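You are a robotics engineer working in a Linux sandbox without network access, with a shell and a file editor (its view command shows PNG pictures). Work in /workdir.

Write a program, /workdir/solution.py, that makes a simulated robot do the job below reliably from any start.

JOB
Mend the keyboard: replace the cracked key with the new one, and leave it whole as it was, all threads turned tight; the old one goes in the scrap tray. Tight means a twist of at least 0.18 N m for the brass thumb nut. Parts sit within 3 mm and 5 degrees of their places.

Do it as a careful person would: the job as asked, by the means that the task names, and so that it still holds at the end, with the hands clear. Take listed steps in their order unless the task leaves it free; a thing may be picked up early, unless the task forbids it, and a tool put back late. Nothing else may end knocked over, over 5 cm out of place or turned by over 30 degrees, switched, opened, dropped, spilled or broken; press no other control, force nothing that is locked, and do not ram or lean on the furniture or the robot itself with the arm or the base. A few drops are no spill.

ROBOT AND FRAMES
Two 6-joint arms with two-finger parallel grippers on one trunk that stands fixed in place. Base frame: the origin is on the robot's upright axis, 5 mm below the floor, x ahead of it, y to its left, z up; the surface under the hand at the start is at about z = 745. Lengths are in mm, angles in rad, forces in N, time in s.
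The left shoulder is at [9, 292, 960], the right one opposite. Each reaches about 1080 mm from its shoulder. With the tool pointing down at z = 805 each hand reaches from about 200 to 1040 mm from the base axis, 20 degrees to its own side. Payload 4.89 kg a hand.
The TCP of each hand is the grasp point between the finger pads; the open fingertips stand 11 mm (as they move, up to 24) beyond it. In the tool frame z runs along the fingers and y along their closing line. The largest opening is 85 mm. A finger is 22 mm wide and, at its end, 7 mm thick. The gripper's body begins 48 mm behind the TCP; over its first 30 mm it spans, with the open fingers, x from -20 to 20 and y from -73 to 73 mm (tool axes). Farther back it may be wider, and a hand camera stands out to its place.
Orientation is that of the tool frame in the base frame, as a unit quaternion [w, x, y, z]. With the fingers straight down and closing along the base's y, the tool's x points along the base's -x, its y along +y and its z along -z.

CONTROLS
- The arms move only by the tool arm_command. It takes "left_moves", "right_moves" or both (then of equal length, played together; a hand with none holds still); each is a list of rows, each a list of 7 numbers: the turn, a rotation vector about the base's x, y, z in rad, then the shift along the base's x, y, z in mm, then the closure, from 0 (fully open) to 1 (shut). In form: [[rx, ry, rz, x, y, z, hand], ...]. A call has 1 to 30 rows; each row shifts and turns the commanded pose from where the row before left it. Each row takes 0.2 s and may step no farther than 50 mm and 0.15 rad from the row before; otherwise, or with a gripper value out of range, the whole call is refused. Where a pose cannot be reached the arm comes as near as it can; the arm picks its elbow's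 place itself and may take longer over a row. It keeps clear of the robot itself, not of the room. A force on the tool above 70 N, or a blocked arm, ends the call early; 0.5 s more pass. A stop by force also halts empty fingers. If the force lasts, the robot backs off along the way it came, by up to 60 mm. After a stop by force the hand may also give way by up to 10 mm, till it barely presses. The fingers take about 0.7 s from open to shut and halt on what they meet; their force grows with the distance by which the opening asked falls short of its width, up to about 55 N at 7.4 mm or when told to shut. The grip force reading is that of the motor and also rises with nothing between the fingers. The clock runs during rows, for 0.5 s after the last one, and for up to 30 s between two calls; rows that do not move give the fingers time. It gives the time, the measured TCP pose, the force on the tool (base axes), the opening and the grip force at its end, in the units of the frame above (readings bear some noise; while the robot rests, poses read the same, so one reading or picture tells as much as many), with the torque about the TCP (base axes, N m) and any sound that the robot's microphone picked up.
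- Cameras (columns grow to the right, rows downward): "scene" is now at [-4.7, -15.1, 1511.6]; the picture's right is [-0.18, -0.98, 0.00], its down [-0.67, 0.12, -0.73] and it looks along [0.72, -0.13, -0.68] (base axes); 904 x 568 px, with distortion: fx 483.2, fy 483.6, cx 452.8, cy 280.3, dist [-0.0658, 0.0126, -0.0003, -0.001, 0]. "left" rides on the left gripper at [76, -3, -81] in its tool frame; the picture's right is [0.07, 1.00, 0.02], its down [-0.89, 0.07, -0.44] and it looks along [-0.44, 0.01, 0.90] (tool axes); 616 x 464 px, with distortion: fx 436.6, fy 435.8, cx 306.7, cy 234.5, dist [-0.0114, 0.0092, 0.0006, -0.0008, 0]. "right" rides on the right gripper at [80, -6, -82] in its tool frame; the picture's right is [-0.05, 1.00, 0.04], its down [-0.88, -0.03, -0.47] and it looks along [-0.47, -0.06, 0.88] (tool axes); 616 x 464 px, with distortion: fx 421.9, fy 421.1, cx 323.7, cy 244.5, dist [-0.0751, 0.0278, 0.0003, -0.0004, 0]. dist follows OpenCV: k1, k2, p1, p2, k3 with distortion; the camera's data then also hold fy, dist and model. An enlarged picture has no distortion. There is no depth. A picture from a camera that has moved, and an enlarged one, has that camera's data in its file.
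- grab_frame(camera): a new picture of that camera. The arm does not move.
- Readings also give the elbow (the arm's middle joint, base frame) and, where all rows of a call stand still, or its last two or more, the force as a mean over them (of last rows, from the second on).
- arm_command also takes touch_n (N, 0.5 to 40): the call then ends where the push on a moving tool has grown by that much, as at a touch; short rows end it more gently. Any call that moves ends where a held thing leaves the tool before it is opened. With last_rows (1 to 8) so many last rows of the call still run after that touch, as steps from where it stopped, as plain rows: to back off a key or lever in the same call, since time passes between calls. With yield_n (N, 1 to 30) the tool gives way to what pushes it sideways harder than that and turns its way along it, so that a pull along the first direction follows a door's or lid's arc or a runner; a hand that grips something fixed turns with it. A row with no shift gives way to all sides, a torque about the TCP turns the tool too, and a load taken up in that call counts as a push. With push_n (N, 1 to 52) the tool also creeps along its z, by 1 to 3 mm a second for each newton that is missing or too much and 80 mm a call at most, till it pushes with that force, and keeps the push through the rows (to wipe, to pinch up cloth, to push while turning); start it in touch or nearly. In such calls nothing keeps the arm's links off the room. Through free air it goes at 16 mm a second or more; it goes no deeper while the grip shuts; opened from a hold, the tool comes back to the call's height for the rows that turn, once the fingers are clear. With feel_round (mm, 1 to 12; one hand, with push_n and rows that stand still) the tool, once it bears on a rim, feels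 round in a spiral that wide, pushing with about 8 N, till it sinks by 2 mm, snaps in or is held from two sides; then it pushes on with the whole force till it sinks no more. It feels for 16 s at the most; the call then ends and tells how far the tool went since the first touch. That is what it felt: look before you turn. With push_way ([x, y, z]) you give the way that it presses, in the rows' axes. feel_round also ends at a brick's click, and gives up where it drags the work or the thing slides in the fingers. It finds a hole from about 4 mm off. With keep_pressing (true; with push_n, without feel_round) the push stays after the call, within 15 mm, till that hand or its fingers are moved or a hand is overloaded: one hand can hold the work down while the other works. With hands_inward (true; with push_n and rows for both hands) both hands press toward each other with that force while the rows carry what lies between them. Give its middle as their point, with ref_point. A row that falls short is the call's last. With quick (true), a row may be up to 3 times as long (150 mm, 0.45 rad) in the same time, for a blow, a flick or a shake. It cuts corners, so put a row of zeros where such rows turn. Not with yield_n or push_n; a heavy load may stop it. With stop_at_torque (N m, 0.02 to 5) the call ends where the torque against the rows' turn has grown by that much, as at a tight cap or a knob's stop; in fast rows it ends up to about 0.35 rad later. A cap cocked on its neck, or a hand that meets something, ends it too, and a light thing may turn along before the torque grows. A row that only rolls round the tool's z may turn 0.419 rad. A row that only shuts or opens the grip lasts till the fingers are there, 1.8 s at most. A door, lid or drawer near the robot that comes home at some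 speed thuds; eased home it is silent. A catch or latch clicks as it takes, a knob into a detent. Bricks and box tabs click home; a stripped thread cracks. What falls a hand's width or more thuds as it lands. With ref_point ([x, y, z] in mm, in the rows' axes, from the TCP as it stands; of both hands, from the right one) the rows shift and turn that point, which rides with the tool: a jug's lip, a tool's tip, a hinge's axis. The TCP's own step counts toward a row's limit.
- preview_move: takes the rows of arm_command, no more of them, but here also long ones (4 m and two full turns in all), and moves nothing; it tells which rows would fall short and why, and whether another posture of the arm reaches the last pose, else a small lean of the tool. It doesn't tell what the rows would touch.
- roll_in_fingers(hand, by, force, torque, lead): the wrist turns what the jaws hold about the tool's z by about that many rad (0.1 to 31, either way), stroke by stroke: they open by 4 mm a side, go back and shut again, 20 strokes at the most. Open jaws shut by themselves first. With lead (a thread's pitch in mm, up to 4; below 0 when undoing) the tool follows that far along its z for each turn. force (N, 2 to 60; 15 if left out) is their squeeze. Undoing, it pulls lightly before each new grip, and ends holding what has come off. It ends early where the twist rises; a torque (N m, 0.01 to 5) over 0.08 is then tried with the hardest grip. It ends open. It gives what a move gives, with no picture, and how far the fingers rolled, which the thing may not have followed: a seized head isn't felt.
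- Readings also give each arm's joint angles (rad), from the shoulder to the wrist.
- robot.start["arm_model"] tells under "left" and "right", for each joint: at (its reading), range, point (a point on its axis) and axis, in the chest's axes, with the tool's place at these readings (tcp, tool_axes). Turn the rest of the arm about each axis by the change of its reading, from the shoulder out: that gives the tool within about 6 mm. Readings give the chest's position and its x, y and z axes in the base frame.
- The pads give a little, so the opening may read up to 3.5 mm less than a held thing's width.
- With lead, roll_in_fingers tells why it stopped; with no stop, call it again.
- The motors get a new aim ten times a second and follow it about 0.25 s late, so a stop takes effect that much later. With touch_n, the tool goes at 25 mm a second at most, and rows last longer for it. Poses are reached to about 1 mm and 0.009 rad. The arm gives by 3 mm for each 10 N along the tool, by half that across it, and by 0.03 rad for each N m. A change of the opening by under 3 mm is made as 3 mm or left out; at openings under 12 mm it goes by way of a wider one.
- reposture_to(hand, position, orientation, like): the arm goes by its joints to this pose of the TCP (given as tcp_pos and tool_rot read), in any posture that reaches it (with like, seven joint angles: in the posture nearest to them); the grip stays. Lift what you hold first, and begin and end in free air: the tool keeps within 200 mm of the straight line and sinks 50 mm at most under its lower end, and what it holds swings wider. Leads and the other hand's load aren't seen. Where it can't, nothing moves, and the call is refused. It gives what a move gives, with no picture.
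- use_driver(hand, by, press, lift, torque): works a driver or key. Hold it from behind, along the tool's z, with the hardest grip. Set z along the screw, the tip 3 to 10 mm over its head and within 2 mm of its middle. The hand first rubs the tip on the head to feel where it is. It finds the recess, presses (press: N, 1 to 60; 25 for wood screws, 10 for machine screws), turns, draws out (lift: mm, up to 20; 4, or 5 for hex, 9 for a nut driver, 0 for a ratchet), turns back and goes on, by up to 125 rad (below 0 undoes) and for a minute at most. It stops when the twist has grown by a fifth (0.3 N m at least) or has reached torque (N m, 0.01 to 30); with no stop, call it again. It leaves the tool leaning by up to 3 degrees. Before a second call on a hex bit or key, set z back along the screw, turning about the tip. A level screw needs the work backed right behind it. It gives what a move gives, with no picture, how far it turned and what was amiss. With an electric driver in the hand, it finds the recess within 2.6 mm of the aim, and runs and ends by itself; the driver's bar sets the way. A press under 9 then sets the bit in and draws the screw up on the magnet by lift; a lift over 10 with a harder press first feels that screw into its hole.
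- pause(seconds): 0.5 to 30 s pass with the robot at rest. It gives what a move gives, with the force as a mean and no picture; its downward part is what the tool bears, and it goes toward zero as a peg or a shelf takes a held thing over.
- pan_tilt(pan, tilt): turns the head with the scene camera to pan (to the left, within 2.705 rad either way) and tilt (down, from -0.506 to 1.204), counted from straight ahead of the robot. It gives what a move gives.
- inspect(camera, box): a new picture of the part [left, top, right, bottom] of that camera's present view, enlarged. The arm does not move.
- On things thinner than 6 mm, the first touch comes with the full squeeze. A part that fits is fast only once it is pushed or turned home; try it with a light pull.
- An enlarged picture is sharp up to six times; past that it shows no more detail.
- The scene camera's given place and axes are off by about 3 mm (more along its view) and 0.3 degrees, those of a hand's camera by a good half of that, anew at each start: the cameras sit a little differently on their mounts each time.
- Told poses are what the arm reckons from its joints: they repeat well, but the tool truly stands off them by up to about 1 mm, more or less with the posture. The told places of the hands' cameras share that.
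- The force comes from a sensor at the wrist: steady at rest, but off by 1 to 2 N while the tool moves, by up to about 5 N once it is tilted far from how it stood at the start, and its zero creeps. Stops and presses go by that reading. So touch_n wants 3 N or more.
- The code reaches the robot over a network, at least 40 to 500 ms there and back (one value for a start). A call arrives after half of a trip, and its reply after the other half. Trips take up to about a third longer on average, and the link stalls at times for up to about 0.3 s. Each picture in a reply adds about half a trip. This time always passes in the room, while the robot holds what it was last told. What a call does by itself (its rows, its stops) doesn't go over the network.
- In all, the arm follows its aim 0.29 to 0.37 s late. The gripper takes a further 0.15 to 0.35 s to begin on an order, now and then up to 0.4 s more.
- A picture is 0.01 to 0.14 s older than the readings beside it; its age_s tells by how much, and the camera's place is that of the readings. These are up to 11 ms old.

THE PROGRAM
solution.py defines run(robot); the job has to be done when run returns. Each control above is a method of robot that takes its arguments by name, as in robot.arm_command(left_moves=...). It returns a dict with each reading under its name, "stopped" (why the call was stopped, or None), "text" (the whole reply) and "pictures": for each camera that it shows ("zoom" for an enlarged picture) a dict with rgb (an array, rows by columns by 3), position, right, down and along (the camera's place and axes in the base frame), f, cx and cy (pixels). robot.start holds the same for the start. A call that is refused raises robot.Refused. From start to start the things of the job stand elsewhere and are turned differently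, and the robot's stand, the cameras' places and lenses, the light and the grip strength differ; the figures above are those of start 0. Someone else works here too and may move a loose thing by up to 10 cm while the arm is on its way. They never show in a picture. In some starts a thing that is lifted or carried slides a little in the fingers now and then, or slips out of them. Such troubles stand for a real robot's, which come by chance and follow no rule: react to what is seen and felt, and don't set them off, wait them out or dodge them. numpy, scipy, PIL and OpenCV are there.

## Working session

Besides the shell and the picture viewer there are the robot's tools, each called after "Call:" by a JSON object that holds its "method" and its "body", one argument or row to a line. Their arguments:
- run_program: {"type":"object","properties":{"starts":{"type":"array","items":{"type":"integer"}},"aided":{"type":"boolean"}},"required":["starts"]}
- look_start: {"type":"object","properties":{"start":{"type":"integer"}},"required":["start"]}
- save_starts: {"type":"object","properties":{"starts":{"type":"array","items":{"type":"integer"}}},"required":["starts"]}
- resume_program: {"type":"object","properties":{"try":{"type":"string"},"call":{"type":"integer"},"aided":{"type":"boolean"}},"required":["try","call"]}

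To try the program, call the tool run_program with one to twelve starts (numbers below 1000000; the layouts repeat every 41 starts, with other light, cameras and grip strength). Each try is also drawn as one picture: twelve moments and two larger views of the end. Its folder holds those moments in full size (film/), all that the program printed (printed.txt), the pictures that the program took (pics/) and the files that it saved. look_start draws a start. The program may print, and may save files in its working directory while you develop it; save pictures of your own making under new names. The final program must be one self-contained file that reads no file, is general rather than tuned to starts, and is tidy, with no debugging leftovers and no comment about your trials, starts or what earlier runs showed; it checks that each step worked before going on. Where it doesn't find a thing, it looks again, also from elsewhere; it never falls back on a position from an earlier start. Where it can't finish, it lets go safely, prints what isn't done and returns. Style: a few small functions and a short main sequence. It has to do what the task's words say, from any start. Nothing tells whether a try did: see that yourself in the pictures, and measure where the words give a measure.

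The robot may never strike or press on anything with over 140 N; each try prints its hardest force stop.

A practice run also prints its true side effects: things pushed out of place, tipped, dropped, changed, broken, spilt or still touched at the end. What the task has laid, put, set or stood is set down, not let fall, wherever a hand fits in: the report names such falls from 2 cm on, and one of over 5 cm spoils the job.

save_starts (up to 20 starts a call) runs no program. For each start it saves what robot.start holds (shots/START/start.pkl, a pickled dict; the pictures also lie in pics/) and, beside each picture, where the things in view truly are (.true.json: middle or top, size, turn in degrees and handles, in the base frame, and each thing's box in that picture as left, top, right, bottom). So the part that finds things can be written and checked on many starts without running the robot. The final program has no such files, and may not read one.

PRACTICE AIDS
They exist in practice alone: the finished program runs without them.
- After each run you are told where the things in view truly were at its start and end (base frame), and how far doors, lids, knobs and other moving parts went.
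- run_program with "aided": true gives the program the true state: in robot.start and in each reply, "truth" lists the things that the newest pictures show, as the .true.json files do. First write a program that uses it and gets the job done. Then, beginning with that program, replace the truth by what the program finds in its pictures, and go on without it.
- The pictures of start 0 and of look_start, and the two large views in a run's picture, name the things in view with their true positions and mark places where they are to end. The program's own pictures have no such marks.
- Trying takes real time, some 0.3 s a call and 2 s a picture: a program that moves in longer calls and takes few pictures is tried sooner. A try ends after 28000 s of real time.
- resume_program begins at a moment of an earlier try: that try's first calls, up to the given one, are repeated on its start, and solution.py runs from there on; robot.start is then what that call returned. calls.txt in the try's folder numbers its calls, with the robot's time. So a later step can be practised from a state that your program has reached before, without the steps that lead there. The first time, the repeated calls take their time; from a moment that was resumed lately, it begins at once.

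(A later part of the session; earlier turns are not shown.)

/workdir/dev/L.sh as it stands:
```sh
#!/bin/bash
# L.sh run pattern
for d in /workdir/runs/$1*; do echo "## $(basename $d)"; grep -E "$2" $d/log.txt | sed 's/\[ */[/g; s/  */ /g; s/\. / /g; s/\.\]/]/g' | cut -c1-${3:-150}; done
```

Call:
{"method": "run_program", "body": {
  "starts": [5,16,2],
  "aided": true
}}

```text
start 5: the program ran to its end; ended at 1248 s after 303 calls; force stops 0; side effects: none; picture: runs/014_start5/film.png
truly, at the start (base frame, mm): c piano key middle [562.0, 151.0, 784.0], turned -77.0 degrees; c sharp piano key middle [590.0, 148.0, 785.0], turned -77.0 degrees; new key middle [607.0, -84.0, 753.0], turned -84.0 degrees; d sharp piano key middle [596.0, 120.0, 785.0], turned -77.0 degrees; e piano key middle [572.0, 104.0, 784.0], turned -77.0 degrees; f piano key middle [578.0, 81.0, 784.0], turned -77.0 degrees; f sharp piano key middle [605.0, 78.0, 785.0], turned -77.0 degrees; g piano key middle [583.0, 58.0, 784.0], turned -77.0 degrees; g sharp piano key middle [611.0, 52.0, 785.0], turned -77.0 degrees; a piano key middle [588.0, 34.0, 784.0], turned -77.0 degrees; a sharp piano key middle [617.0, 25.0, 785.0], turned -77.0 degrees; b piano key middle [593.0, 11.0, 784.0], turned -77.0 degrees; key stop rail middle [653.0, 98.0, 799.0], turned -77.0 degrees; name board middle [559.0, 77.0, 816.0], turned -77.0 degrees; brass thumb nut middle [631.0, 198.0, 813.0], turned -77.0 degrees; brass thumb nut middle [676.0, -2.0, 813.0], turned -77.0 degrees
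truly, at the end (base frame, mm): c piano key middle [562.0, 151.0, 784.0], turned -77.0 degrees; c sharp piano key middle [590.0, 148.0, 785.0], turned -77.0 degrees; new key middle [568.0, 128.0, 784.0], turned -78.0 degrees; d sharp piano key middle [596.0, 119.0, 785.0], turned -78.0 degrees; e piano key middle [572.0, 104.0, 784.0], turned -77.0 degrees; f piano key middle [578.0, 81.0, 784.0], turned -77.0 degrees; f sharp piano key middle [605.0, 78.0, 785.0], turned -77.0 degrees; g piano key middle [583.0, 58.0, 784.0], turned -77.0 degrees; g sharp piano key middle [611.0, 52.0, 785.0], turned -77.0 degrees; a piano key middle [588.0, 34.0, 784.0], turned -77.0 degrees; a sharp piano key middle [617.0, 25.0, 785.0], turned -77.0 degrees; b piano key middle [593.0, 11.0, 784.0], turned -77.0 degrees; key stop rail middle [653.0, 97.0, 799.0], turned -78.0 degrees; name board middle [559.0, 77.0, 816.0], turned -77.0 degrees; brass thumb nut middle [631.0, 198.0, 813.0], turned -122.0 degrees; brass thumb nut middle [676.0, -2.0, 813.0], turned -135.0 degrees

start 16: the program ran to its end; ended at 891 s after 179 calls; force stops 0; side effects: none; picture: runs/014_start16/film.png
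truly, at the start (base frame, mm): c piano key middle [858.0, -226.0, 785.0], turned 81.0 degrees; c sharp piano key middle [832.0, -212.0, 785.0], turned 81.0 degrees; new key middle [894.0, 2.0, 755.0], turned -100.0 degrees; d sharp piano key middle [837.0, -182.0, 785.0], turned 81.0 degrees; e piano key middle [865.0, -177.0, 785.0], turned 81.0 degrees; f piano key middle [869.0, -152.0, 785.0], turned 81.0 degrees; f sharp piano key middle [843.0, -139.0, 785.0], turned 81.0 degrees; g piano key middle [873.0, -127.0, 785.0], turned 81.0 degrees; g sharp piano key middle [847.0, -111.0, 785.0], turned 81.0 degrees; a piano key middle [876.0, -103.0, 785.0], turned 81.0 degrees; a sharp piano key middle [852.0, -83.0, 785.0], turned 81.0 degrees; b piano key middle [880.0, -78.0, 785.0], turned 81.0 degrees; key stop rail middle [789.0, -140.0, 801.0], turned 81.0 degrees; name board middle [888.0, -155.0, 818.0], turned 81.0 degrees; brass thumb nut middle [774.0, -245.0, 814.0], turned 81.0 degrees; brass thumb nut middle [805.0, -35.0, 814.0], turned 81.0 degrees
truly, at the end (base frame, mm): c piano key middle [858.0, -226.0, 785.0], turned 81.0 degrees; c sharp piano key middle [832.0, -212.0, 785.0], turned 81.0 degrees; new key middle [894.0, 2.0, 755.0], turned -100.0 degrees; d sharp piano key middle [837.0, -182.0, 785.0], turned 81.0 degrees; e piano key middle [865.0, -177.0, 785.0], turned 81.0 degrees; f piano key middle [869.0, -152.0, 785.0], turned 81.0 degrees; f sharp piano key middle [843.0, -139.0, 785.0], turned 81.0 degrees; g piano key middle [873.0, -127.0, 785.0], turned 81.0 degrees; g sharp piano key middle [847.0, -111.0, 785.0], turned 81.0 degrees; a piano key middle [876.0, -103.0, 785.0], turned 81.0 degrees; a sharp piano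 key middle [852.0, -83.0, 785.0], turned 81.0 degrees; b piano key middle [880.0, -78.0, 785.0], turned 81.0 degrees; key stop rail middle [789.0, -140.0, 801.0], turned 81.0 degrees; name board middle [717.0, -439.0, 761.0], turned 81.0 degrees; brass thumb nut middle [792.0, -417.0, 744.0], turned 81.0 degrees; brass thumb nut middle [805.0, -35.0, 821.0], turned -78.0 degrees
Not done: a place to look at is out of reach

start 2: the program crashed; ended at 67 s after 30 calls; force stops 0; side effects: none; picture: runs/014_start2/film.png
truly, at the start (base frame, mm): c piano key middle [488.0, 159.0, 792.0], turned -79.0 degrees; c sharp piano key middle [517.0, 154.0, 792.0], turned -79.0 degrees; new key middle [540.0, -94.0, 759.0], turned 103.0 degrees; d sharp piano key middle [522.0, 124.0, 792.0], turned -79.0 degrees; e piano key middle [497.0, 109.0, 792.0], turned -79.0 degrees; f piano key middle [502.0, 85.0, 792.0], turned -79.0 degrees; f sharp piano key middle [530.0, 81.0, 792.0], turned -79.0 degrees; g piano key middle [506.0, 60.0, 792.0], turned -79.0 degrees; g sharp piano key middle [536.0, 52.0, 792.0], turned -79.0 degrees; a piano key middle [511.0, 35.0, 792.0], turned -79.0 degrees; a sharp piano key middle [541.0, 24.0, 792.0], turned -79.0 degrees; b piano key middle [515.0, 10.0, 792.0], turned -79.0 degrees; key stop rail middle [581.0, 99.0, 808.0], turned -79.0 degrees; name board middle [482.0, 81.0, 825.0], turned -79.0 degrees; brass thumb nut middle [562.0, 205.0, 822.0], turned -79.0 degrees; brass thumb nut middle [601.0, -6.0, 822.0], turned -79.0 degrees
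truly, at the end (base frame, mm): c piano key middle [488.0, 159.0, 792.0], turned -79.0 degrees; c sharp piano key middle [517.0, 154.0, 792.0], turned -79.0 degrees; new key middle [540.0, -94.0, 759.0], turned 103.0 degrees; d sharp piano key middle [522.0, 124.0, 792.0], turned -79.0 degrees; e piano key middle [497.0, 109.0, 792.0], turned -79.0 degrees; f piano key middle [502.0, 85.0, 792.0], turned -79.0 degrees; f sharp piano key middle [530.0, 81.0, 792.0], turned -79.0 degrees; g piano key middle [506.0, 60.0, 792.0], turned -79.0 degrees; g sharp piano key middle [536.0, 52.0, 792.0], turned -79.0 degrees; a piano key middle [511.0, 35.0, 792.0], turned -79.0 degrees; a sharp piano key middle [541.0, 24.0, 792.0], turned -79.0 degrees; b piano key middle [515.0, 10.0, 792.0], turned -79.0 degrees; key stop rail middle [581.0, 99.0, 808.0], turned -79.0 degrees; name board middle [482.0, 81.0, 825.0], turned -79.0 degrees; brass thumb nut middle [562.0, 205.0, 822.0], turned -79.0 degrees; brass thumb nut middle [601.0, -6.0, 822.0], turned -79.0 degrees
Traceback (most recent call last):
  File "solution.py", line 832, in run
    bench = Bench(robot, arms)
  File "solution.py", line 502, in __init__
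    self.calibrate(far, 0)
    ~~~~~~~~~~~~~~^^^^^^^^
  File "solution.py", line 538, in calibrate
    raise Trouble("the keyboard was not recognised")
<run_path>.Trouble: the keyboard was not recognised
```

```bash
cd /workdir; dev/L.sh 014 'calib|TROUBLE|STOP|SOUND|mounted|END' 190
```

```text
## 014_start16
 17 36 calibrate right 6 [790.3 -139.4 800.8] 1.419 1.067 0.653 [-5 -0.5 0.6 0.9 2 -1.7]
 30 71 calibrate left 6 [790.3 -139.5 800 ] 1.423 1.067 0.616 [0.7 1.7 -0.1 0.7 0.4 -4.2]
 82 632 STOP stopped in row 5 (right hand): the held thing left the tool; the commanded pose is now the measured one
 82 632 !! TROUBLE the thumb nut slipped out of the fingers
 107 696 !! TROUBLE a place to look at is out of reach
 130 758 !! TROUBLE a place to look at is out of reach
 153 821 !! TROUBLE a place to look at is out of reach
 176 883 !! TROUBLE a place to look at is out of reach
 179 890 END cpu 24.682
## 014_start2
 17 35 calibrate left 6 [580.7 99.8 808.1] -1.384 1.072 0.678 [0.5 -1.2 -0.5 1.3 -1.2 -1.3]
 30 67 calibrate right 6 [581.1 103.6 810.8] -1.384 1.072 0.270 [-5.6 -1.1 -0.4 0.1 -1.4 -0.2]
## 014_start5
 17 35 calibrate left 6 [652.7 97.5 800 ] -1.353 1.025 0.659 [0.5 -0.3 0.1 1.9 -0.1 -1 ]
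 30 66 calibrate right 6 [652.7 98.6 798.8] -1.347 1.025 0.539 [-1.4 1.7 -0.1 1 0.6 1.4]
 154 659 STOP stopped in row 15 (left hand): the held thing left the tool; the commanded pose is now the measured one
 154 659 !! TROUBLE the new key slipped out of the fingers
 184 722 mounted new key [-1.2 14.4 -2 0.4 0.1 0 ]
 207 769 mounted stop rail [-6.7 -1.6 -1 0.1 0.5 0.2]
 221 802 STOP stopped in row 7 (left hand): it sank and bears again, or is held from two sides; the commanded pose is now the measured one
 223 809 STOP stopped in row 7 (left hand): it sank and bears again, or is held from two sides; the commanded pose is now the measured one
 225 814 STOP stopped in row 7 (left hand): it sank and bears again, or is held from two sides; the commanded pose is now the measured one
 238 984 mounted thumb nut [5.6 6.4 2.9 0.2 0.1 1.1]
 261 1171 mounted thumb nut [1.8 -1 0.3 0.1 0.2 1.3]
 280 1207 mounted name board [28.9 1.8 -0.8 0.5 1 -2.3]
 280 1207 !! TROUBLE the name board does not sit in its place
 301 1242 mounted name board [22 -6 -7.8 0.4 -0.1 -1.6]
 303 1248 END cpu 33.648
```

```bash
cd /workdir && ls . src dev runs | head -100 && wc -l src/* && cat src/00_head.py src/10_shapes.py src/20_see.py
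```

```text
.:
build.sh
dev
pics
runs
shots
solution.py
src
start0

dev:
L.sh
base.py
collect.py
ed.py
lib.py
mont.py
show.py
spy.py
trays.pkl
vis.py

runs:
002_start5
003_start5
004_start5
005_start5
006_start5
007_start5
008_start11
008_start16
008_start2
008_start4
008_start7
008_start9
009_start5
010_start5
011_start16
011_start2
011_start5
012_start16
013_start16
014_start16
014_start2
014_start5

src:
00_head.py
10_shapes.py
20_see.py
25_fit.py
26_search.py
30_arm.py
40_bench.py
50_main.py
   66 src/00_head.py
  104 src/10_shapes.py
   58 src/20_see.py
   83 src/25_fit.py
   39 src/26_search.py
  126 src/30_arm.py
  337 src/40_bench.py
   38 src/50_main.py
  851 total
"""Replace the cracked D key of the one-octave keyboard.

The name board, the thumb nuts and the stop rail come off and wait on the table, the
cracked key goes to the scrap tray, the new key onto its pins, and all goes back on.
Things are found by matching the edges of simple solid models to the pictures.
Poses are 4 x 4 matrices in the base frame; lengths are in mm, angles in rad.
"""
from functools import cache
from itertools import product

import cv2
import numpy as np
from numpy.linalg import inv, norm
from scipy.ndimage import maximum_filter1d
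from scipy.spatial.transform import Rotation

PI = np.pi
UP = np.array([0.0, 0.0, 1.0])


class Trouble(Exception):
    """A step did not work."""


# ---------------------------------------------------------------- poses

def shift(x=0.0, y=0.0, z=0.0):
    pose = np.eye(4)
    pose[:3, 3] = x, y, z
    return pose


def turn(x=0.0, y=0.0, z=0.0):
    pose = np.eye(4)
    pose[:3, :3] = cv2.Rodrigues(np.array([x, y, z], float))[0]
    return pose


def place(pose):
    return pose[:3, 3]


def heading(pose):
    return np.arctan2(pose[1, 0], pose[0, 0])


def carry(pose, points):
    return np.asarray(points) @ pose[:3, :3].T + place(pose)


def step_between(a, b):
    """The turn and the shift, in base axes, that lead from pose a to pose b."""
    return np.r_[Rotation.from_matrix(b[:3, :3] @ a[:3, :3].T).as_rotvec(), place(b) - place(a)]


def unit(vectors):
    return vectors / (norm(vectors, axis=-1, keepdims=True) + 1e-12)


def wrap(angle):
    return (angle + PI) % (2 * PI) - PI


DOWN = turn(y=PI)


# ---------------------------------------------------------------- shapes

BLACK, CASE, BROWN, GREY, WOOD, WHITE = -2.0, -1.5, -0.2, 0.0, 0.4, 1.5   # rough lightness


def box(x0, x1, y0, y1, z0, z1, tone):
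    return np.array([[x0, y0], [x1, y0], [x1, y1], [x0, y1]], float), z0, z1, tone


def bar(x, half, y0, y1, z0, z1, tone):
    return box(x - half, x + half, y0, y1, z0, z1, tone)


def disc(x, y, radius, z0, z1, tone):
    angles = np.arange(20) * PI / 10
    return np.c_[x + radius * np.cos(angles), y + radius * np.sin(angles)], z0, z1, tone


def hole(x, y, radius, z=0):
    return disc(x, y, radius, z - 0.5, z + 0.02, BLACK)


class Shape:
    """A union of upright convex prisms (outline, foot, top, tone), with points along their level edges."""

    def __init__(self, prisms, spacing=4):
        self.prisms, self.solids, rows = prisms, [], []
        for outline, z0, z1, tone in prisms:
            sides = np.roll(outline, -1, axis=0) - outline
            normals = unit(np.c_[sides[:, 1], -sides[:, 0], 0 * sides[:, 0]])
            offsets = np.r_[(normals[:, :2] * outline).sum(1), z1, -z0]
            self.solids.append((np.vstack([normals, UP, -UP]), offsets, tone))
            for (corner, side), z in product(zip(outline, sides), (z0, z1)):
                count = 1 if len(outline) > 4 else int(np.ceil(8 * np.sqrt(norm(side)) / spacing))
                rows += [[*(corner + side * (k + 1) / (count + 1)), z, *unit(side), 0] for k in range(count)]
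        self.points, self.tangents = np.hsplit(np.array(rows), 2)
        self.corners = np.array(list(product(*zip(self.points.min(0), self.points.max(0)))))

    def cast(self, eye, points, up=UP):
        """For rays from the eye through the points: the first hit (1 at the point) and its lightness."""
        rays = points - eye
        depth, light = np.full(len(rays), np.inf), np.full(len(rays), np.nan)
        for normals, offsets, tone in self.solids:
            slope = normals @ rays.T + 1e-9
            crossing = (offsets - normals @ eye)[:, None] / slope
            entries = np.where(slope < 0, crossing, 0)
            entry = entries.max(0)
            hit = (entry < np.where(slope > 0, crossing, np.inf).min(0)) & (entry < depth)
            depth[hit] = entry[hit]
            light[hit] = tone + 0.3 * ((normals @ up)[entries.argmax(0)[hit]] - 1)
        return depth, light


def moved(shape, pose):
    return [(carry(pose, np.c_[outline, 0 * outline[:, 0]])[:, :2], z0 + pose[2, 3], z1 + pose[2, 3], tone)
            for outline, z0, z1, tone in shape.prisms]


def fingertip(width):
    """How far the fingertips stand beyond the TCP at this opening."""
    return np.sqrt(57 ** 2 - (width / 2 - 5) ** 2) - 32.6


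@cache
def fingers(width):
    tip, half = fingertip(width), width / 2
    links = [(12, half - 0.5, half + 8, 0, 40), (14, half, half + 20, 33, 46), (20, half - 2, half + 33, 45, 68),
             (20, 0, half / 2 + 48, 68, 90), (38, 0, 68, 90, 130)]
    return Shape([box(-x, x, *sorted([side * y0, side * y1]), tip - back, tip - front, BLACK)
                  for (x, y0, y1, front, back), side in product(links, (-1, 1))], spacing=12)


# Parts at their nominal size: x runs along the part, the origin is on its top.
KEY = Shape([box(-112, 140.2, -6.4, 6.4, -30, -12, WOOD), box(-112, -34, -6.4, 6.4, -13.5, -11.9, WHITE),
             box(-159.8, -112, -11.1, 11.1, -30, -12, WOOD), box(-159.8, -112, -11.1, 11.1, -13.5, -11.9, WHITE),
             box(-13.8, 13.8, -6.4, 6.4, -12, 0, BROWN), hole(0, 0, 2.8)])
RAIL = Shape([box(-112.5, 112.5, -12, 12, -12, 0, BROWN), hole(-99.6, 0, 3.7), hole(99.6, 0, 3.7)])
BOARD = Shape([box(-106.5, 106.5, -4, 4, -45, 0, BLACK)])
NUT = Shape([disc(0, 0, 12, -14, 0, BROWN), hole(0, 0, 3.4)])
TRAY = Shape([box(-166, 166, -41, 41, -25, -22, GREY)]
             + [box(-168, 168, y, y + 3, -24, 0, GREY) for y in (-43, 40)]
             + [box(x, x + 3, -43, 43, -24, 0, GREY) for x in (-168, 165)])

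# The keyboard's frame: x from C to B, y to the back, the origin in the middle of the stop rail.
KEY_SEAT = shift(-46.9, -65.7, 0) @ turn(z=PI / 2)
RAIL_SEAT = shift(0, 0, 6)
BOARD_SEAT = shift(0, -93.5, 39)
NUT_SEATS = shift(-99.6, 0, 20), shift(99.6, 0, 20)
TABLE_LEVEL = -59.8
NATURALS = -75.05, -46.9, -18.85, -5.15, 21.6, 48.35, 75.05
SHARPS = -60.8, -32.7, 8.35, 35.05, 61.7
BODY = Shape([bar(x, 15, -230, 81.3, -50, -6, CASE) for x in (-98.25, 98.25)]
             + [bar(x, 13.4, -105, -81.5, -6, 15, CASE) for x in (-99.1, 99.1)]
             + [disc(x, 0, 3, -6, 19.5, GREY) for x in (-99.6, 99.6)]
             + [bar(23.45 * k, 11.1, -225.5, -177.5, -30, -12, WHITE) for k in range(-3, 4)]
             + [bar(x, 6.3, -177.5, -99.5, -30, -12, WHITE) for x in NATURALS]
             + [bar(0, 83, -225, 74, -50, -15, CASE), bar(0, 81.4, -99.5, 74.5, -30, -12, WOOD)]
             + [bar(x, 4.7, -174, -101.8, -15, 0, BLACK) for x in SHARPS]
             + [bar(x, 6.3, -79.5, -51.9, -12, 0, BROWN) for x in NATURALS]
             + [hole(x, -65.7, 2.8) for x in NATURALS], spacing=6)
KEYBOARD = Shape(BODY.prisms + moved(RAIL, RAIL_SEAT) + moved(BOARD, BOARD_SEAT)
                 + [moved(NUT, seat)[0] for seat in NUT_SEATS], spacing=6)


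# ---------------------------------------------------------------- seeing

def camera_pose(picture):
    pose = shift(*picture["position"])
    pose[:3, :3] = np.transpose([picture["right"], picture["down"], picture["along"]])
    return pose


def project(picture, eye, points):
    local = carry(inv(eye), points)
    return local[..., :2] / np.maximum(local[..., 2:], 1) * picture["f"] + [picture["cx"], picture["cy"]]


def sample(image, pixels):
    return cv2.remap(image, pixels.astype(np.float32), None, cv2.INTER_LINEAR, borderMode=cv2.BORDER_REPLICATE)


class View:
    """An undistorted picture in log colour, with the poses of its camera and of the hand that bore it."""

    def __init__(self, picture, eye, tool=None, width=0):
        self.picture, self.eye, self.tool, self.width = picture, eye, tool, width
        self.image = np.log(cv2.GaussianBlur(picture["rgb"].astype(np.float32), (0, 0), 0.8) + 30)

    def pixels(self, points):
        return project(self.picture, self.eye, points)

    def shows(self, points):
        """Which of the points lie in the picture and are not behind the fingers."""
        pixels = self.pixels(points)
        seen = np.all((pixels > 3) & (pixels < np.array(self.image.shape[1::-1]) - 4), axis=1)
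        if self.tool is not None:
            back = inv(self.tool)
            seen &= fingers(round(self.width)).cast(place(back @ self.eye), carry(back, points))[0] > 1
        return seen


class Camera:
    """The scene camera or a hand's; `error` is what its told pose is off by."""

    def __init__(self, robot, name, arm=None):
        self.robot, self.name, self.arm = robot, name, arm
        self.lens = robot.start["pictures"][name]
        self.error = np.eye(4)

    def look(self, points=None, arm=None):
        """A picture of the whole view, or one enlarged around the points, in which the arm may be."""
        size, arm = np.array(self.lens["rgb"].shape[1::-1]), self.arm or arm
        low, high = 0 * size, size
        if points is not None:
            pixels = np.clip(project(self.lens, camera_pose(self.lens), points), 0, size)
            half = size / 2 * np.clip(max((np.ptp(pixels, axis=0) + 30) / size), 0.2, 1)
            middle = np.clip((pixels.min(0) + pixels.max(0)) / 2, half, size - half)
            low, high = middle - half, middle + half
        picture = self.robot.inspect(camera=self.name, box=[round(x) for x in (*low, *high)])["pictures"]["zoom"]
        return View(picture, camera_pose(picture) @ self.error, arm and arm.tool, arm and arm.width)
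```

```bash
cd /workdir && cat src/25_fit.py src/26_search.py src/30_arm.py
```

```text
WIDE, FINE = (10, 8, 6, 4, 3), (6, 4, 2.5, 1.5, 1, 1)   # how far to look for edges, round by round


def edges(view, shape, pose, scale, framed=True):
    """The shape's edge points that the view shows: indices, base points, sideways steps and signs of contrast."""
    eye = carry(inv(pose), place(view.eye)) / scale
    rays = shape.points - eye
    length = norm(rays, axis=1)
    aside = unit(np.cross(rays, shape.tangents)) * length[:, None] / view.picture["f"]
    probes = np.vstack([shape.points + k * aside for k in (0, -1, 1)])
    (depth, _, _), (_, before, after) = (x.reshape(3, -1) for x in shape.cast(eye, probes, pose[2, :3]))
    contrast = np.nan_to_num(after) - np.nan_to_num(before)
    points = carry(pose, scale * shape.points)
    seen = (depth > 1 - 0.6 / length) & ((abs(contrast) > 0.1) | (np.isnan(before) != np.isnan(after)))
    index = np.flatnonzero(seen & view.shows(points) if framed else seen)
    signs = np.sign(contrast) * (abs(contrast) > 0.95)
    return index, points[index], scale * aside[index] @ pose[:3, :3].T, signs[index]


def match(view, shape, pose, scale, reach):
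    """The picture's edges within reach (mm) of the shape's: indices, pixels, normals, mm a pixel and strengths."""
    index, points, aside, signs = edges(view, shape, pose, scale)
    if not len(index):
        return index, np.zeros((0, 2)), np.zeros((0, 2)), np.zeros(0), np.zeros(0)
    pixels = view.pixels(points)
    along = unit(view.pixels(points + shape.tangents[index] @ pose[:3, :3].T) - pixels)
    normals = along[:, ::-1] * [-1, 1]
    normals *= np.sign(((view.pixels(points + aside) - pixels) * normals).sum(1))[:, None]
    grain = carry(inv(view.eye), points)[:, 2] / view.picture["f"]
    span = np.maximum(reach / grain, 2.0)
    steps = np.arange(-int(2 * span.max()) - 2, int(2 * span.max()) + 3) / 2
    line = pixels[:, None] + steps[:, None] * normals[:, None]
    profile = np.mean([sample(view.image, line + k * along[:, None]) for k in (-1, 0, 1)], axis=0)
    slope = profile[:, 2:] - profile[:, :-2]
    strength = norm(slope, axis=2) * (slope.sum(2) * signs[:, None] >= 0)
    peak = (strength[:, 1:-1] >= strength[:, :-2]) & (strength[:, 1:-1] > strength[:, 2:])
    merit = peak * np.sqrt(strength[:, 1:-1]) * np.maximum(1 - (steps[2:-2] / span[:, None]) ** 2, 0)
    best, rows = merit.argmax(1), np.arange(len(index))
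    a, b, c = (strength[rows, best + k] for k in range(3))
    offset = steps[best + 2] + np.clip((c - a) / (4 * np.maximum(2 * b - a - c, 1e-6)), -0.25, 0.25)
    return index, pixels + offset[:, None] * normals, normals, grain, (merit.max(1) > 0) * b ** 2 / (b ** 2 + 0.04 ** 2)


def nudge(values):
    return shift(*values[:3]) @ turn(*values[3:6])


def fit(views, shape, pose, scale, freedom, reaches=FINE):
    """Refine a pose. `freedom` gives the expected size of each unknown: shift and turn in the shape's
    axes, then optionally its scale and the shift and turn of the camera (which corrects the views).
    Returns the pose, the scale and the share of the edges that agree with the pictures."""
    freedom = np.r_[freedom, np.zeros(13 - len(freedom))]
    basis, total = np.diag(freedom)[freedom > 0], 0

    def misses(change):
        points = carry(pose @ nudge(change), scale * (1 + change[6]) * shape.points)
        return np.concatenate([((project(view.picture, view.eye @ nudge(change[7:]), points[index]) - pixels) * normals).sum(1)
                               for view, (index, pixels, normals, _, _) in zip(views, found)])

    for reach in reaches:
        found = [match(view, shape, pose, scale, reach) for view in views]
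        grain, trust = (np.concatenate([x[k] for x in found]) for k in (3, 4))
        if len(trust) < 8:
            return pose, scale, 0.0
        start = left = misses(np.zeros(13))
        slopes = np.transpose([(misses(0.01 * row) - start) / 0.01 for row in basis])
        for slack in (1.0, 0.5, 0.25, 0.25):
            width = np.maximum(slack * reach / grain, 0.5)
            weighted = slopes.T * trust / (1 + (left / width) ** 2) ** 2
            step = -np.linalg.solve(weighted @ slopes + np.eye(len(basis)), weighted @ start + total)
            left = start + slopes @ step
        change, total = step @ basis, total + step
        pose, scale = pose @ nudge(change), scale * (1 + change[6])
        for view in views:
            view.eye = view.eye @ nudge(change[7:])
    return pose, scale, float(np.mean(trust * np.exp(-(left / np.maximum(0.7 / grain, 1.0)) ** 2)))


def best_fit(views, shape, guesses, freedom, reaches=FINE):
    fits = [fit(views, shape, pose, scale, freedom, reaches) for pose, scale in guesses]
    return max(fits, key=lambda found: found[2], default=(np.eye(4), 1, 0))


def edge_maps(view, grid):
    """For 16 directions: how clearly the picture grows lighter that way at the grid's points."""
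    fine = cv2.resize(view.pixels(grid), None, fx=2, fy=2)
    image = cv2.GaussianBlur(sample(view.image, fine), (0, 0), 0.8)
    dy, dx = np.gradient(image, axis=(0, 1))
    slopes = [dx * np.cos(k * PI / 8) + dy * np.sin(k * PI / 8) for k in range(8)]
    sizes = [norm(slope, axis=2) for slope in slopes]
    clear = [np.maximum(sizes[k] - 1.5 * sizes[k - 4], 0) / (sizes[k] + 0.03) for k in range(8)]
    maps = [cv2.dilate(np.float32(clear[k] * (sign * slopes[k].sum(2) > 0)), np.ones((3, 3)))
            for sign, k in product((1, -1), range(8))]
    return [cv2.resize(one, grid.shape[1::-1], interpolation=cv2.INTER_AREA) for one in maps]


def search(view, shape, centre, radius, scales, grain, count=5):
    """The likeliest level poses and scales of the shape within the radius of the centre, at its height."""
    above = View(dict(view.picture, rgb=np.zeros((1, 1, 3)), f=3000), shift(z=2000) @ DOWN)
    _, points, aside, signs = edges(above, shape, np.eye(4), 1, framed=False)
    chosen = np.flatnonzero(points[:, 2] > -13)
    points, aside, signs = (x[chosen[::1 + len(chosen) // 150]] for x in (points, aside, signs))
    extent = norm(points[:, :2], axis=1).max() * max(scales)
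    half, margin = int(radius / grain), int(extent / grain) + 1
    axis = grain * np.arange(-half - margin, half + margin + 1)
    levels = 6 * np.round(points[:, 2] / 6)
    maps = {z: edge_maps(view, np.dstack(np.meshgrid(axis, axis, z)) + centre) for z in set(levels)}
    for one in maps.values():
        one += [np.maximum(one[k], one[k - 8]) for k in range(16)]
    best, found = np.zeros((2 * half + 1,) * 2, np.float32), np.zeros((2 * half + 1,) * 2 + (2,))
    for yaw, scale in product(np.arange(0, 2 * PI, 2.5 * grain / extent), scales):
        cells = np.round(carry(turn(z=yaw), scale * points)[:, :2] / grain).astype(int) + margin
        ways = np.round((np.arctan2(aside[:, 1], aside[:, 0]) + yaw) * 8 / PI + 8 * (signs < 0)).astype(int) % 16
        score = sum(maps[z][way][y:y + 2 * half + 1, x:x + 2 * half + 1]
                    for z, way, (x, y) in zip(levels, ways + 16 * (signs == 0), cells))
        found[score > best] = yaw, scale
        best = np.maximum(best, score)
    peaks = np.argwhere(best == cv2.dilate(best, np.ones((5, 5))))
    return [(shift(*centre) @ shift(axis[x + margin], axis[y + margin]) @ turn(z=found[y, x, 0]), found[y, x, 1])
            for y, x in sorted(peaks, key=lambda peak: -best[tuple(peak)])[:count]]


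# ---------------------------------------------------------------- arms

def lean_and_yaw(tool):
    """A tool's orientation as a lean away from straight down and a yaw about its own axis."""
    axis = np.cross(tool[:3, 2], UP)
    lean = unit(axis) * np.arccos(np.clip(-tool[2, 2], -1, 1))
    return lean, heading(turn(*-lean) @ tool @ DOWN)


def tool_at(point, yaw, lean=(0, 0, 0)):
    return shift(*point) @ turn(*lean) @ turn(z=yaw) @ DOWN


class Arm:
    """One arm with its gripper and its camera."""

    def __init__(self, robot, side):
        self.robot, self.side = robot, side
        self.base = np.add(robot.start["chest position"], robot.start["arm_model"][side]["point"][0])
        self.rest = tool_at(self.base + [370, 50 * np.sign(self.base[1]), 240], 0)
        self.read(robot.start)
        self.closure, self.load = 0.0, None
        self.camera = Camera(robot, side, self)

    def read(self, reply):
        w, x, y, z = reply[self.side + "_tool_rot"]
        self.tool = shift(*reply[self.side + "_tcp_pos"])
        self.tool[:3, :3] = Rotation.from_quat([x, y, z, w]).as_matrix()
        self.width = reply[self.side + "_gripper_width"]
        self.force = np.array(reply[self.side + "_ft_force"])
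        return reply.get("stopped")

    def send(self, steps, **options):
        """Play the steps and come to rest; tell why they were stopped, if they were."""
        rows = [[*map(float, step), self.closure] for step in (*steps, *np.zeros((2, 6)))]
        for first in range(0, len(rows), 30):
            stopped = self.read(self.robot.arm_command(**{self.side + "_moves": rows[first:first + 30]}, **options))
            if self.load and ("left the tool" in str(stopped) or self.width < self.load.width - 5):
                part, self.load = self.load, None
                part.pose, part.known = self.tool @ part.hold, False
                raise Trouble(f"the {part.name} slipped out of the fingers")
            if stopped:
                return stopped
        return None

    def open(self, width):
        self.closure = float(np.clip(1 - width / 85, 0, 1))
        if abs(min(width, 85) - self.width) > 1:
            self.send([np.zeros(6)])

    def bearing(self, tool):
        """The direction in which the arm points from its base to hold the tool so."""
        wrist = carry(tool, [0, 0, -242]) - self.base
        return np.arctan2(wrist[1], wrist[0]) + np.sign(self.base[1]) * np.arcsin(134 / max(norm(wrist[:2]), 134))

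    def roll(self, tool):
        return wrap(lean_and_yaw(tool)[1] - self.bearing(tool))

    def links(self, tool):
        """Centres of 45 mm balls that cover the arm's underside; None if the pose is out of reach."""
        ahead = turn(z=self.bearing(tool))[:3, 0]
        inward = np.cross(ahead, UP) * np.sign(self.base[1])
        hand = carry(tool, [0, 0, -242])
        knee = hand - 100 * unit(np.cross(tool[:3, 2], np.cross(UP, ahead)))
        wrist = knee - 134 * inward
        span = wrist - self.base
        if not 250 < norm(span) < 803 or abs(self.roll(tool)) > 2.75:
            return None
        along = (425 ** 2 - 392 ** 2 + span @ span) / (2 * norm(span))
        raised = np.cross(unit(span), np.cross(UP, ahead))
        elbow = self.base + along * unit(span) + np.sqrt(425 ** 2 - along ** 2) * raised - 15 * UP
        bones = [(self.base + 138 * inward - 15 * UP, elbow + 138 * inward), (elbow, wrist),
                 (wrist, knee), (knee, hand), (hand, carry(tool, [0, 0, -20])), (hand, carry(tool, [75, 0, -95]))]
        return np.vstack([np.linspace(a, b, 9) for a, b in bones])

    def path(self, a, b, stride=40):
        """Poses from a to b on a straight line, turning the way round that the wrist allows."""
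        leans = lean_and_yaw(a)[0], lean_and_yaw(b)[0]
        yaws = self.bearing(a) + self.roll(a), self.bearing(b) + self.roll(b)
        angle = abs(yaws[1] - yaws[0]) + norm(leans[1] - leans[0])
        count = 2 + int(max(norm(place(b) - place(a)) / stride, angle / 0.14))
        return [tool_at(*state) for state in
                zip(np.linspace(place(a), place(b), count), np.linspace(*yaws, count), np.linspace(*leans, count))]

    def follow(self, poses, **options):
        return self.send(map(step_between, poses, poses[1:]), **options)

    def move(self, goal, stride=40, **options):
        return self.follow(self.path(self.tool, goal, stride), **options)

    def settle(self, goal):
        """Go to a nearby pose as exactly as the arm can."""
        for _ in range(3):
            if np.all(abs(step_between(self.tool, goal)) < [0.006] * 3 + [0.6] * 3):
                return
            if self.move(goal, stride=15):
                break
        if norm(place(goal) - place(self.tool)) > 3:
            raise Trouble(f"the {self.side} arm did not get where it was sent")

    def lower(self, goal, gently, force=4):
        """Go down to the goal, the last stretch slowly, or till a touch. Returns the height left."""
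        above = shift(z=min(gently, self.tool[2, 3] - goal[2, 3])) @ goal
        self.follow(self.path(self.tool, above, 5) + self.path(above, goal, 1.5)[1:], touch_n=force)
        log('lower', round(self.tool[2, 3] - goal[2, 3], 1), self.force, self.width)  #dev
        return self.tool[2, 3] - goal[2, 3]

    def wiggle(self, radius):
        """Press lightly and feel round in a spiral, so that a held part finds its pins."""
        phase = np.linspace(0, 1, 31)
        swing = np.minimum(phase / 0.85, (1 - phase) / 0.15)
        around = radius * swing * np.exp(6j * PI * phase)
        twist = 0.005 * radius * swing * np.sin(10 * PI * phase)
        self.send(np.diff(np.c_[0 * phase, 0 * phase, twist, around.real, around.imag, 0 * phase], axis=0),
                  push_n=3, push_way=[0, 0, -1])

    def twist(self, way, torque):
        """Turn a nut on (1) or off (-1) till something stops it; tell what."""
        for _ in range(6):
            reply = self.robot.roll_in_fingers(hand=self.side, by=31 * way, force=15, torque=torque, lead=way)
            log('roll', reply['stopped'], reply[self.side + '_tcp_pos'], reply[self.side + '_gripper_width'], {k: v for k, v in reply.items() if 'roll' in k or 'sound' in k})  #dev
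            if self.read(reply):
                return reply["stopped"]
        return "it turns without end"
```

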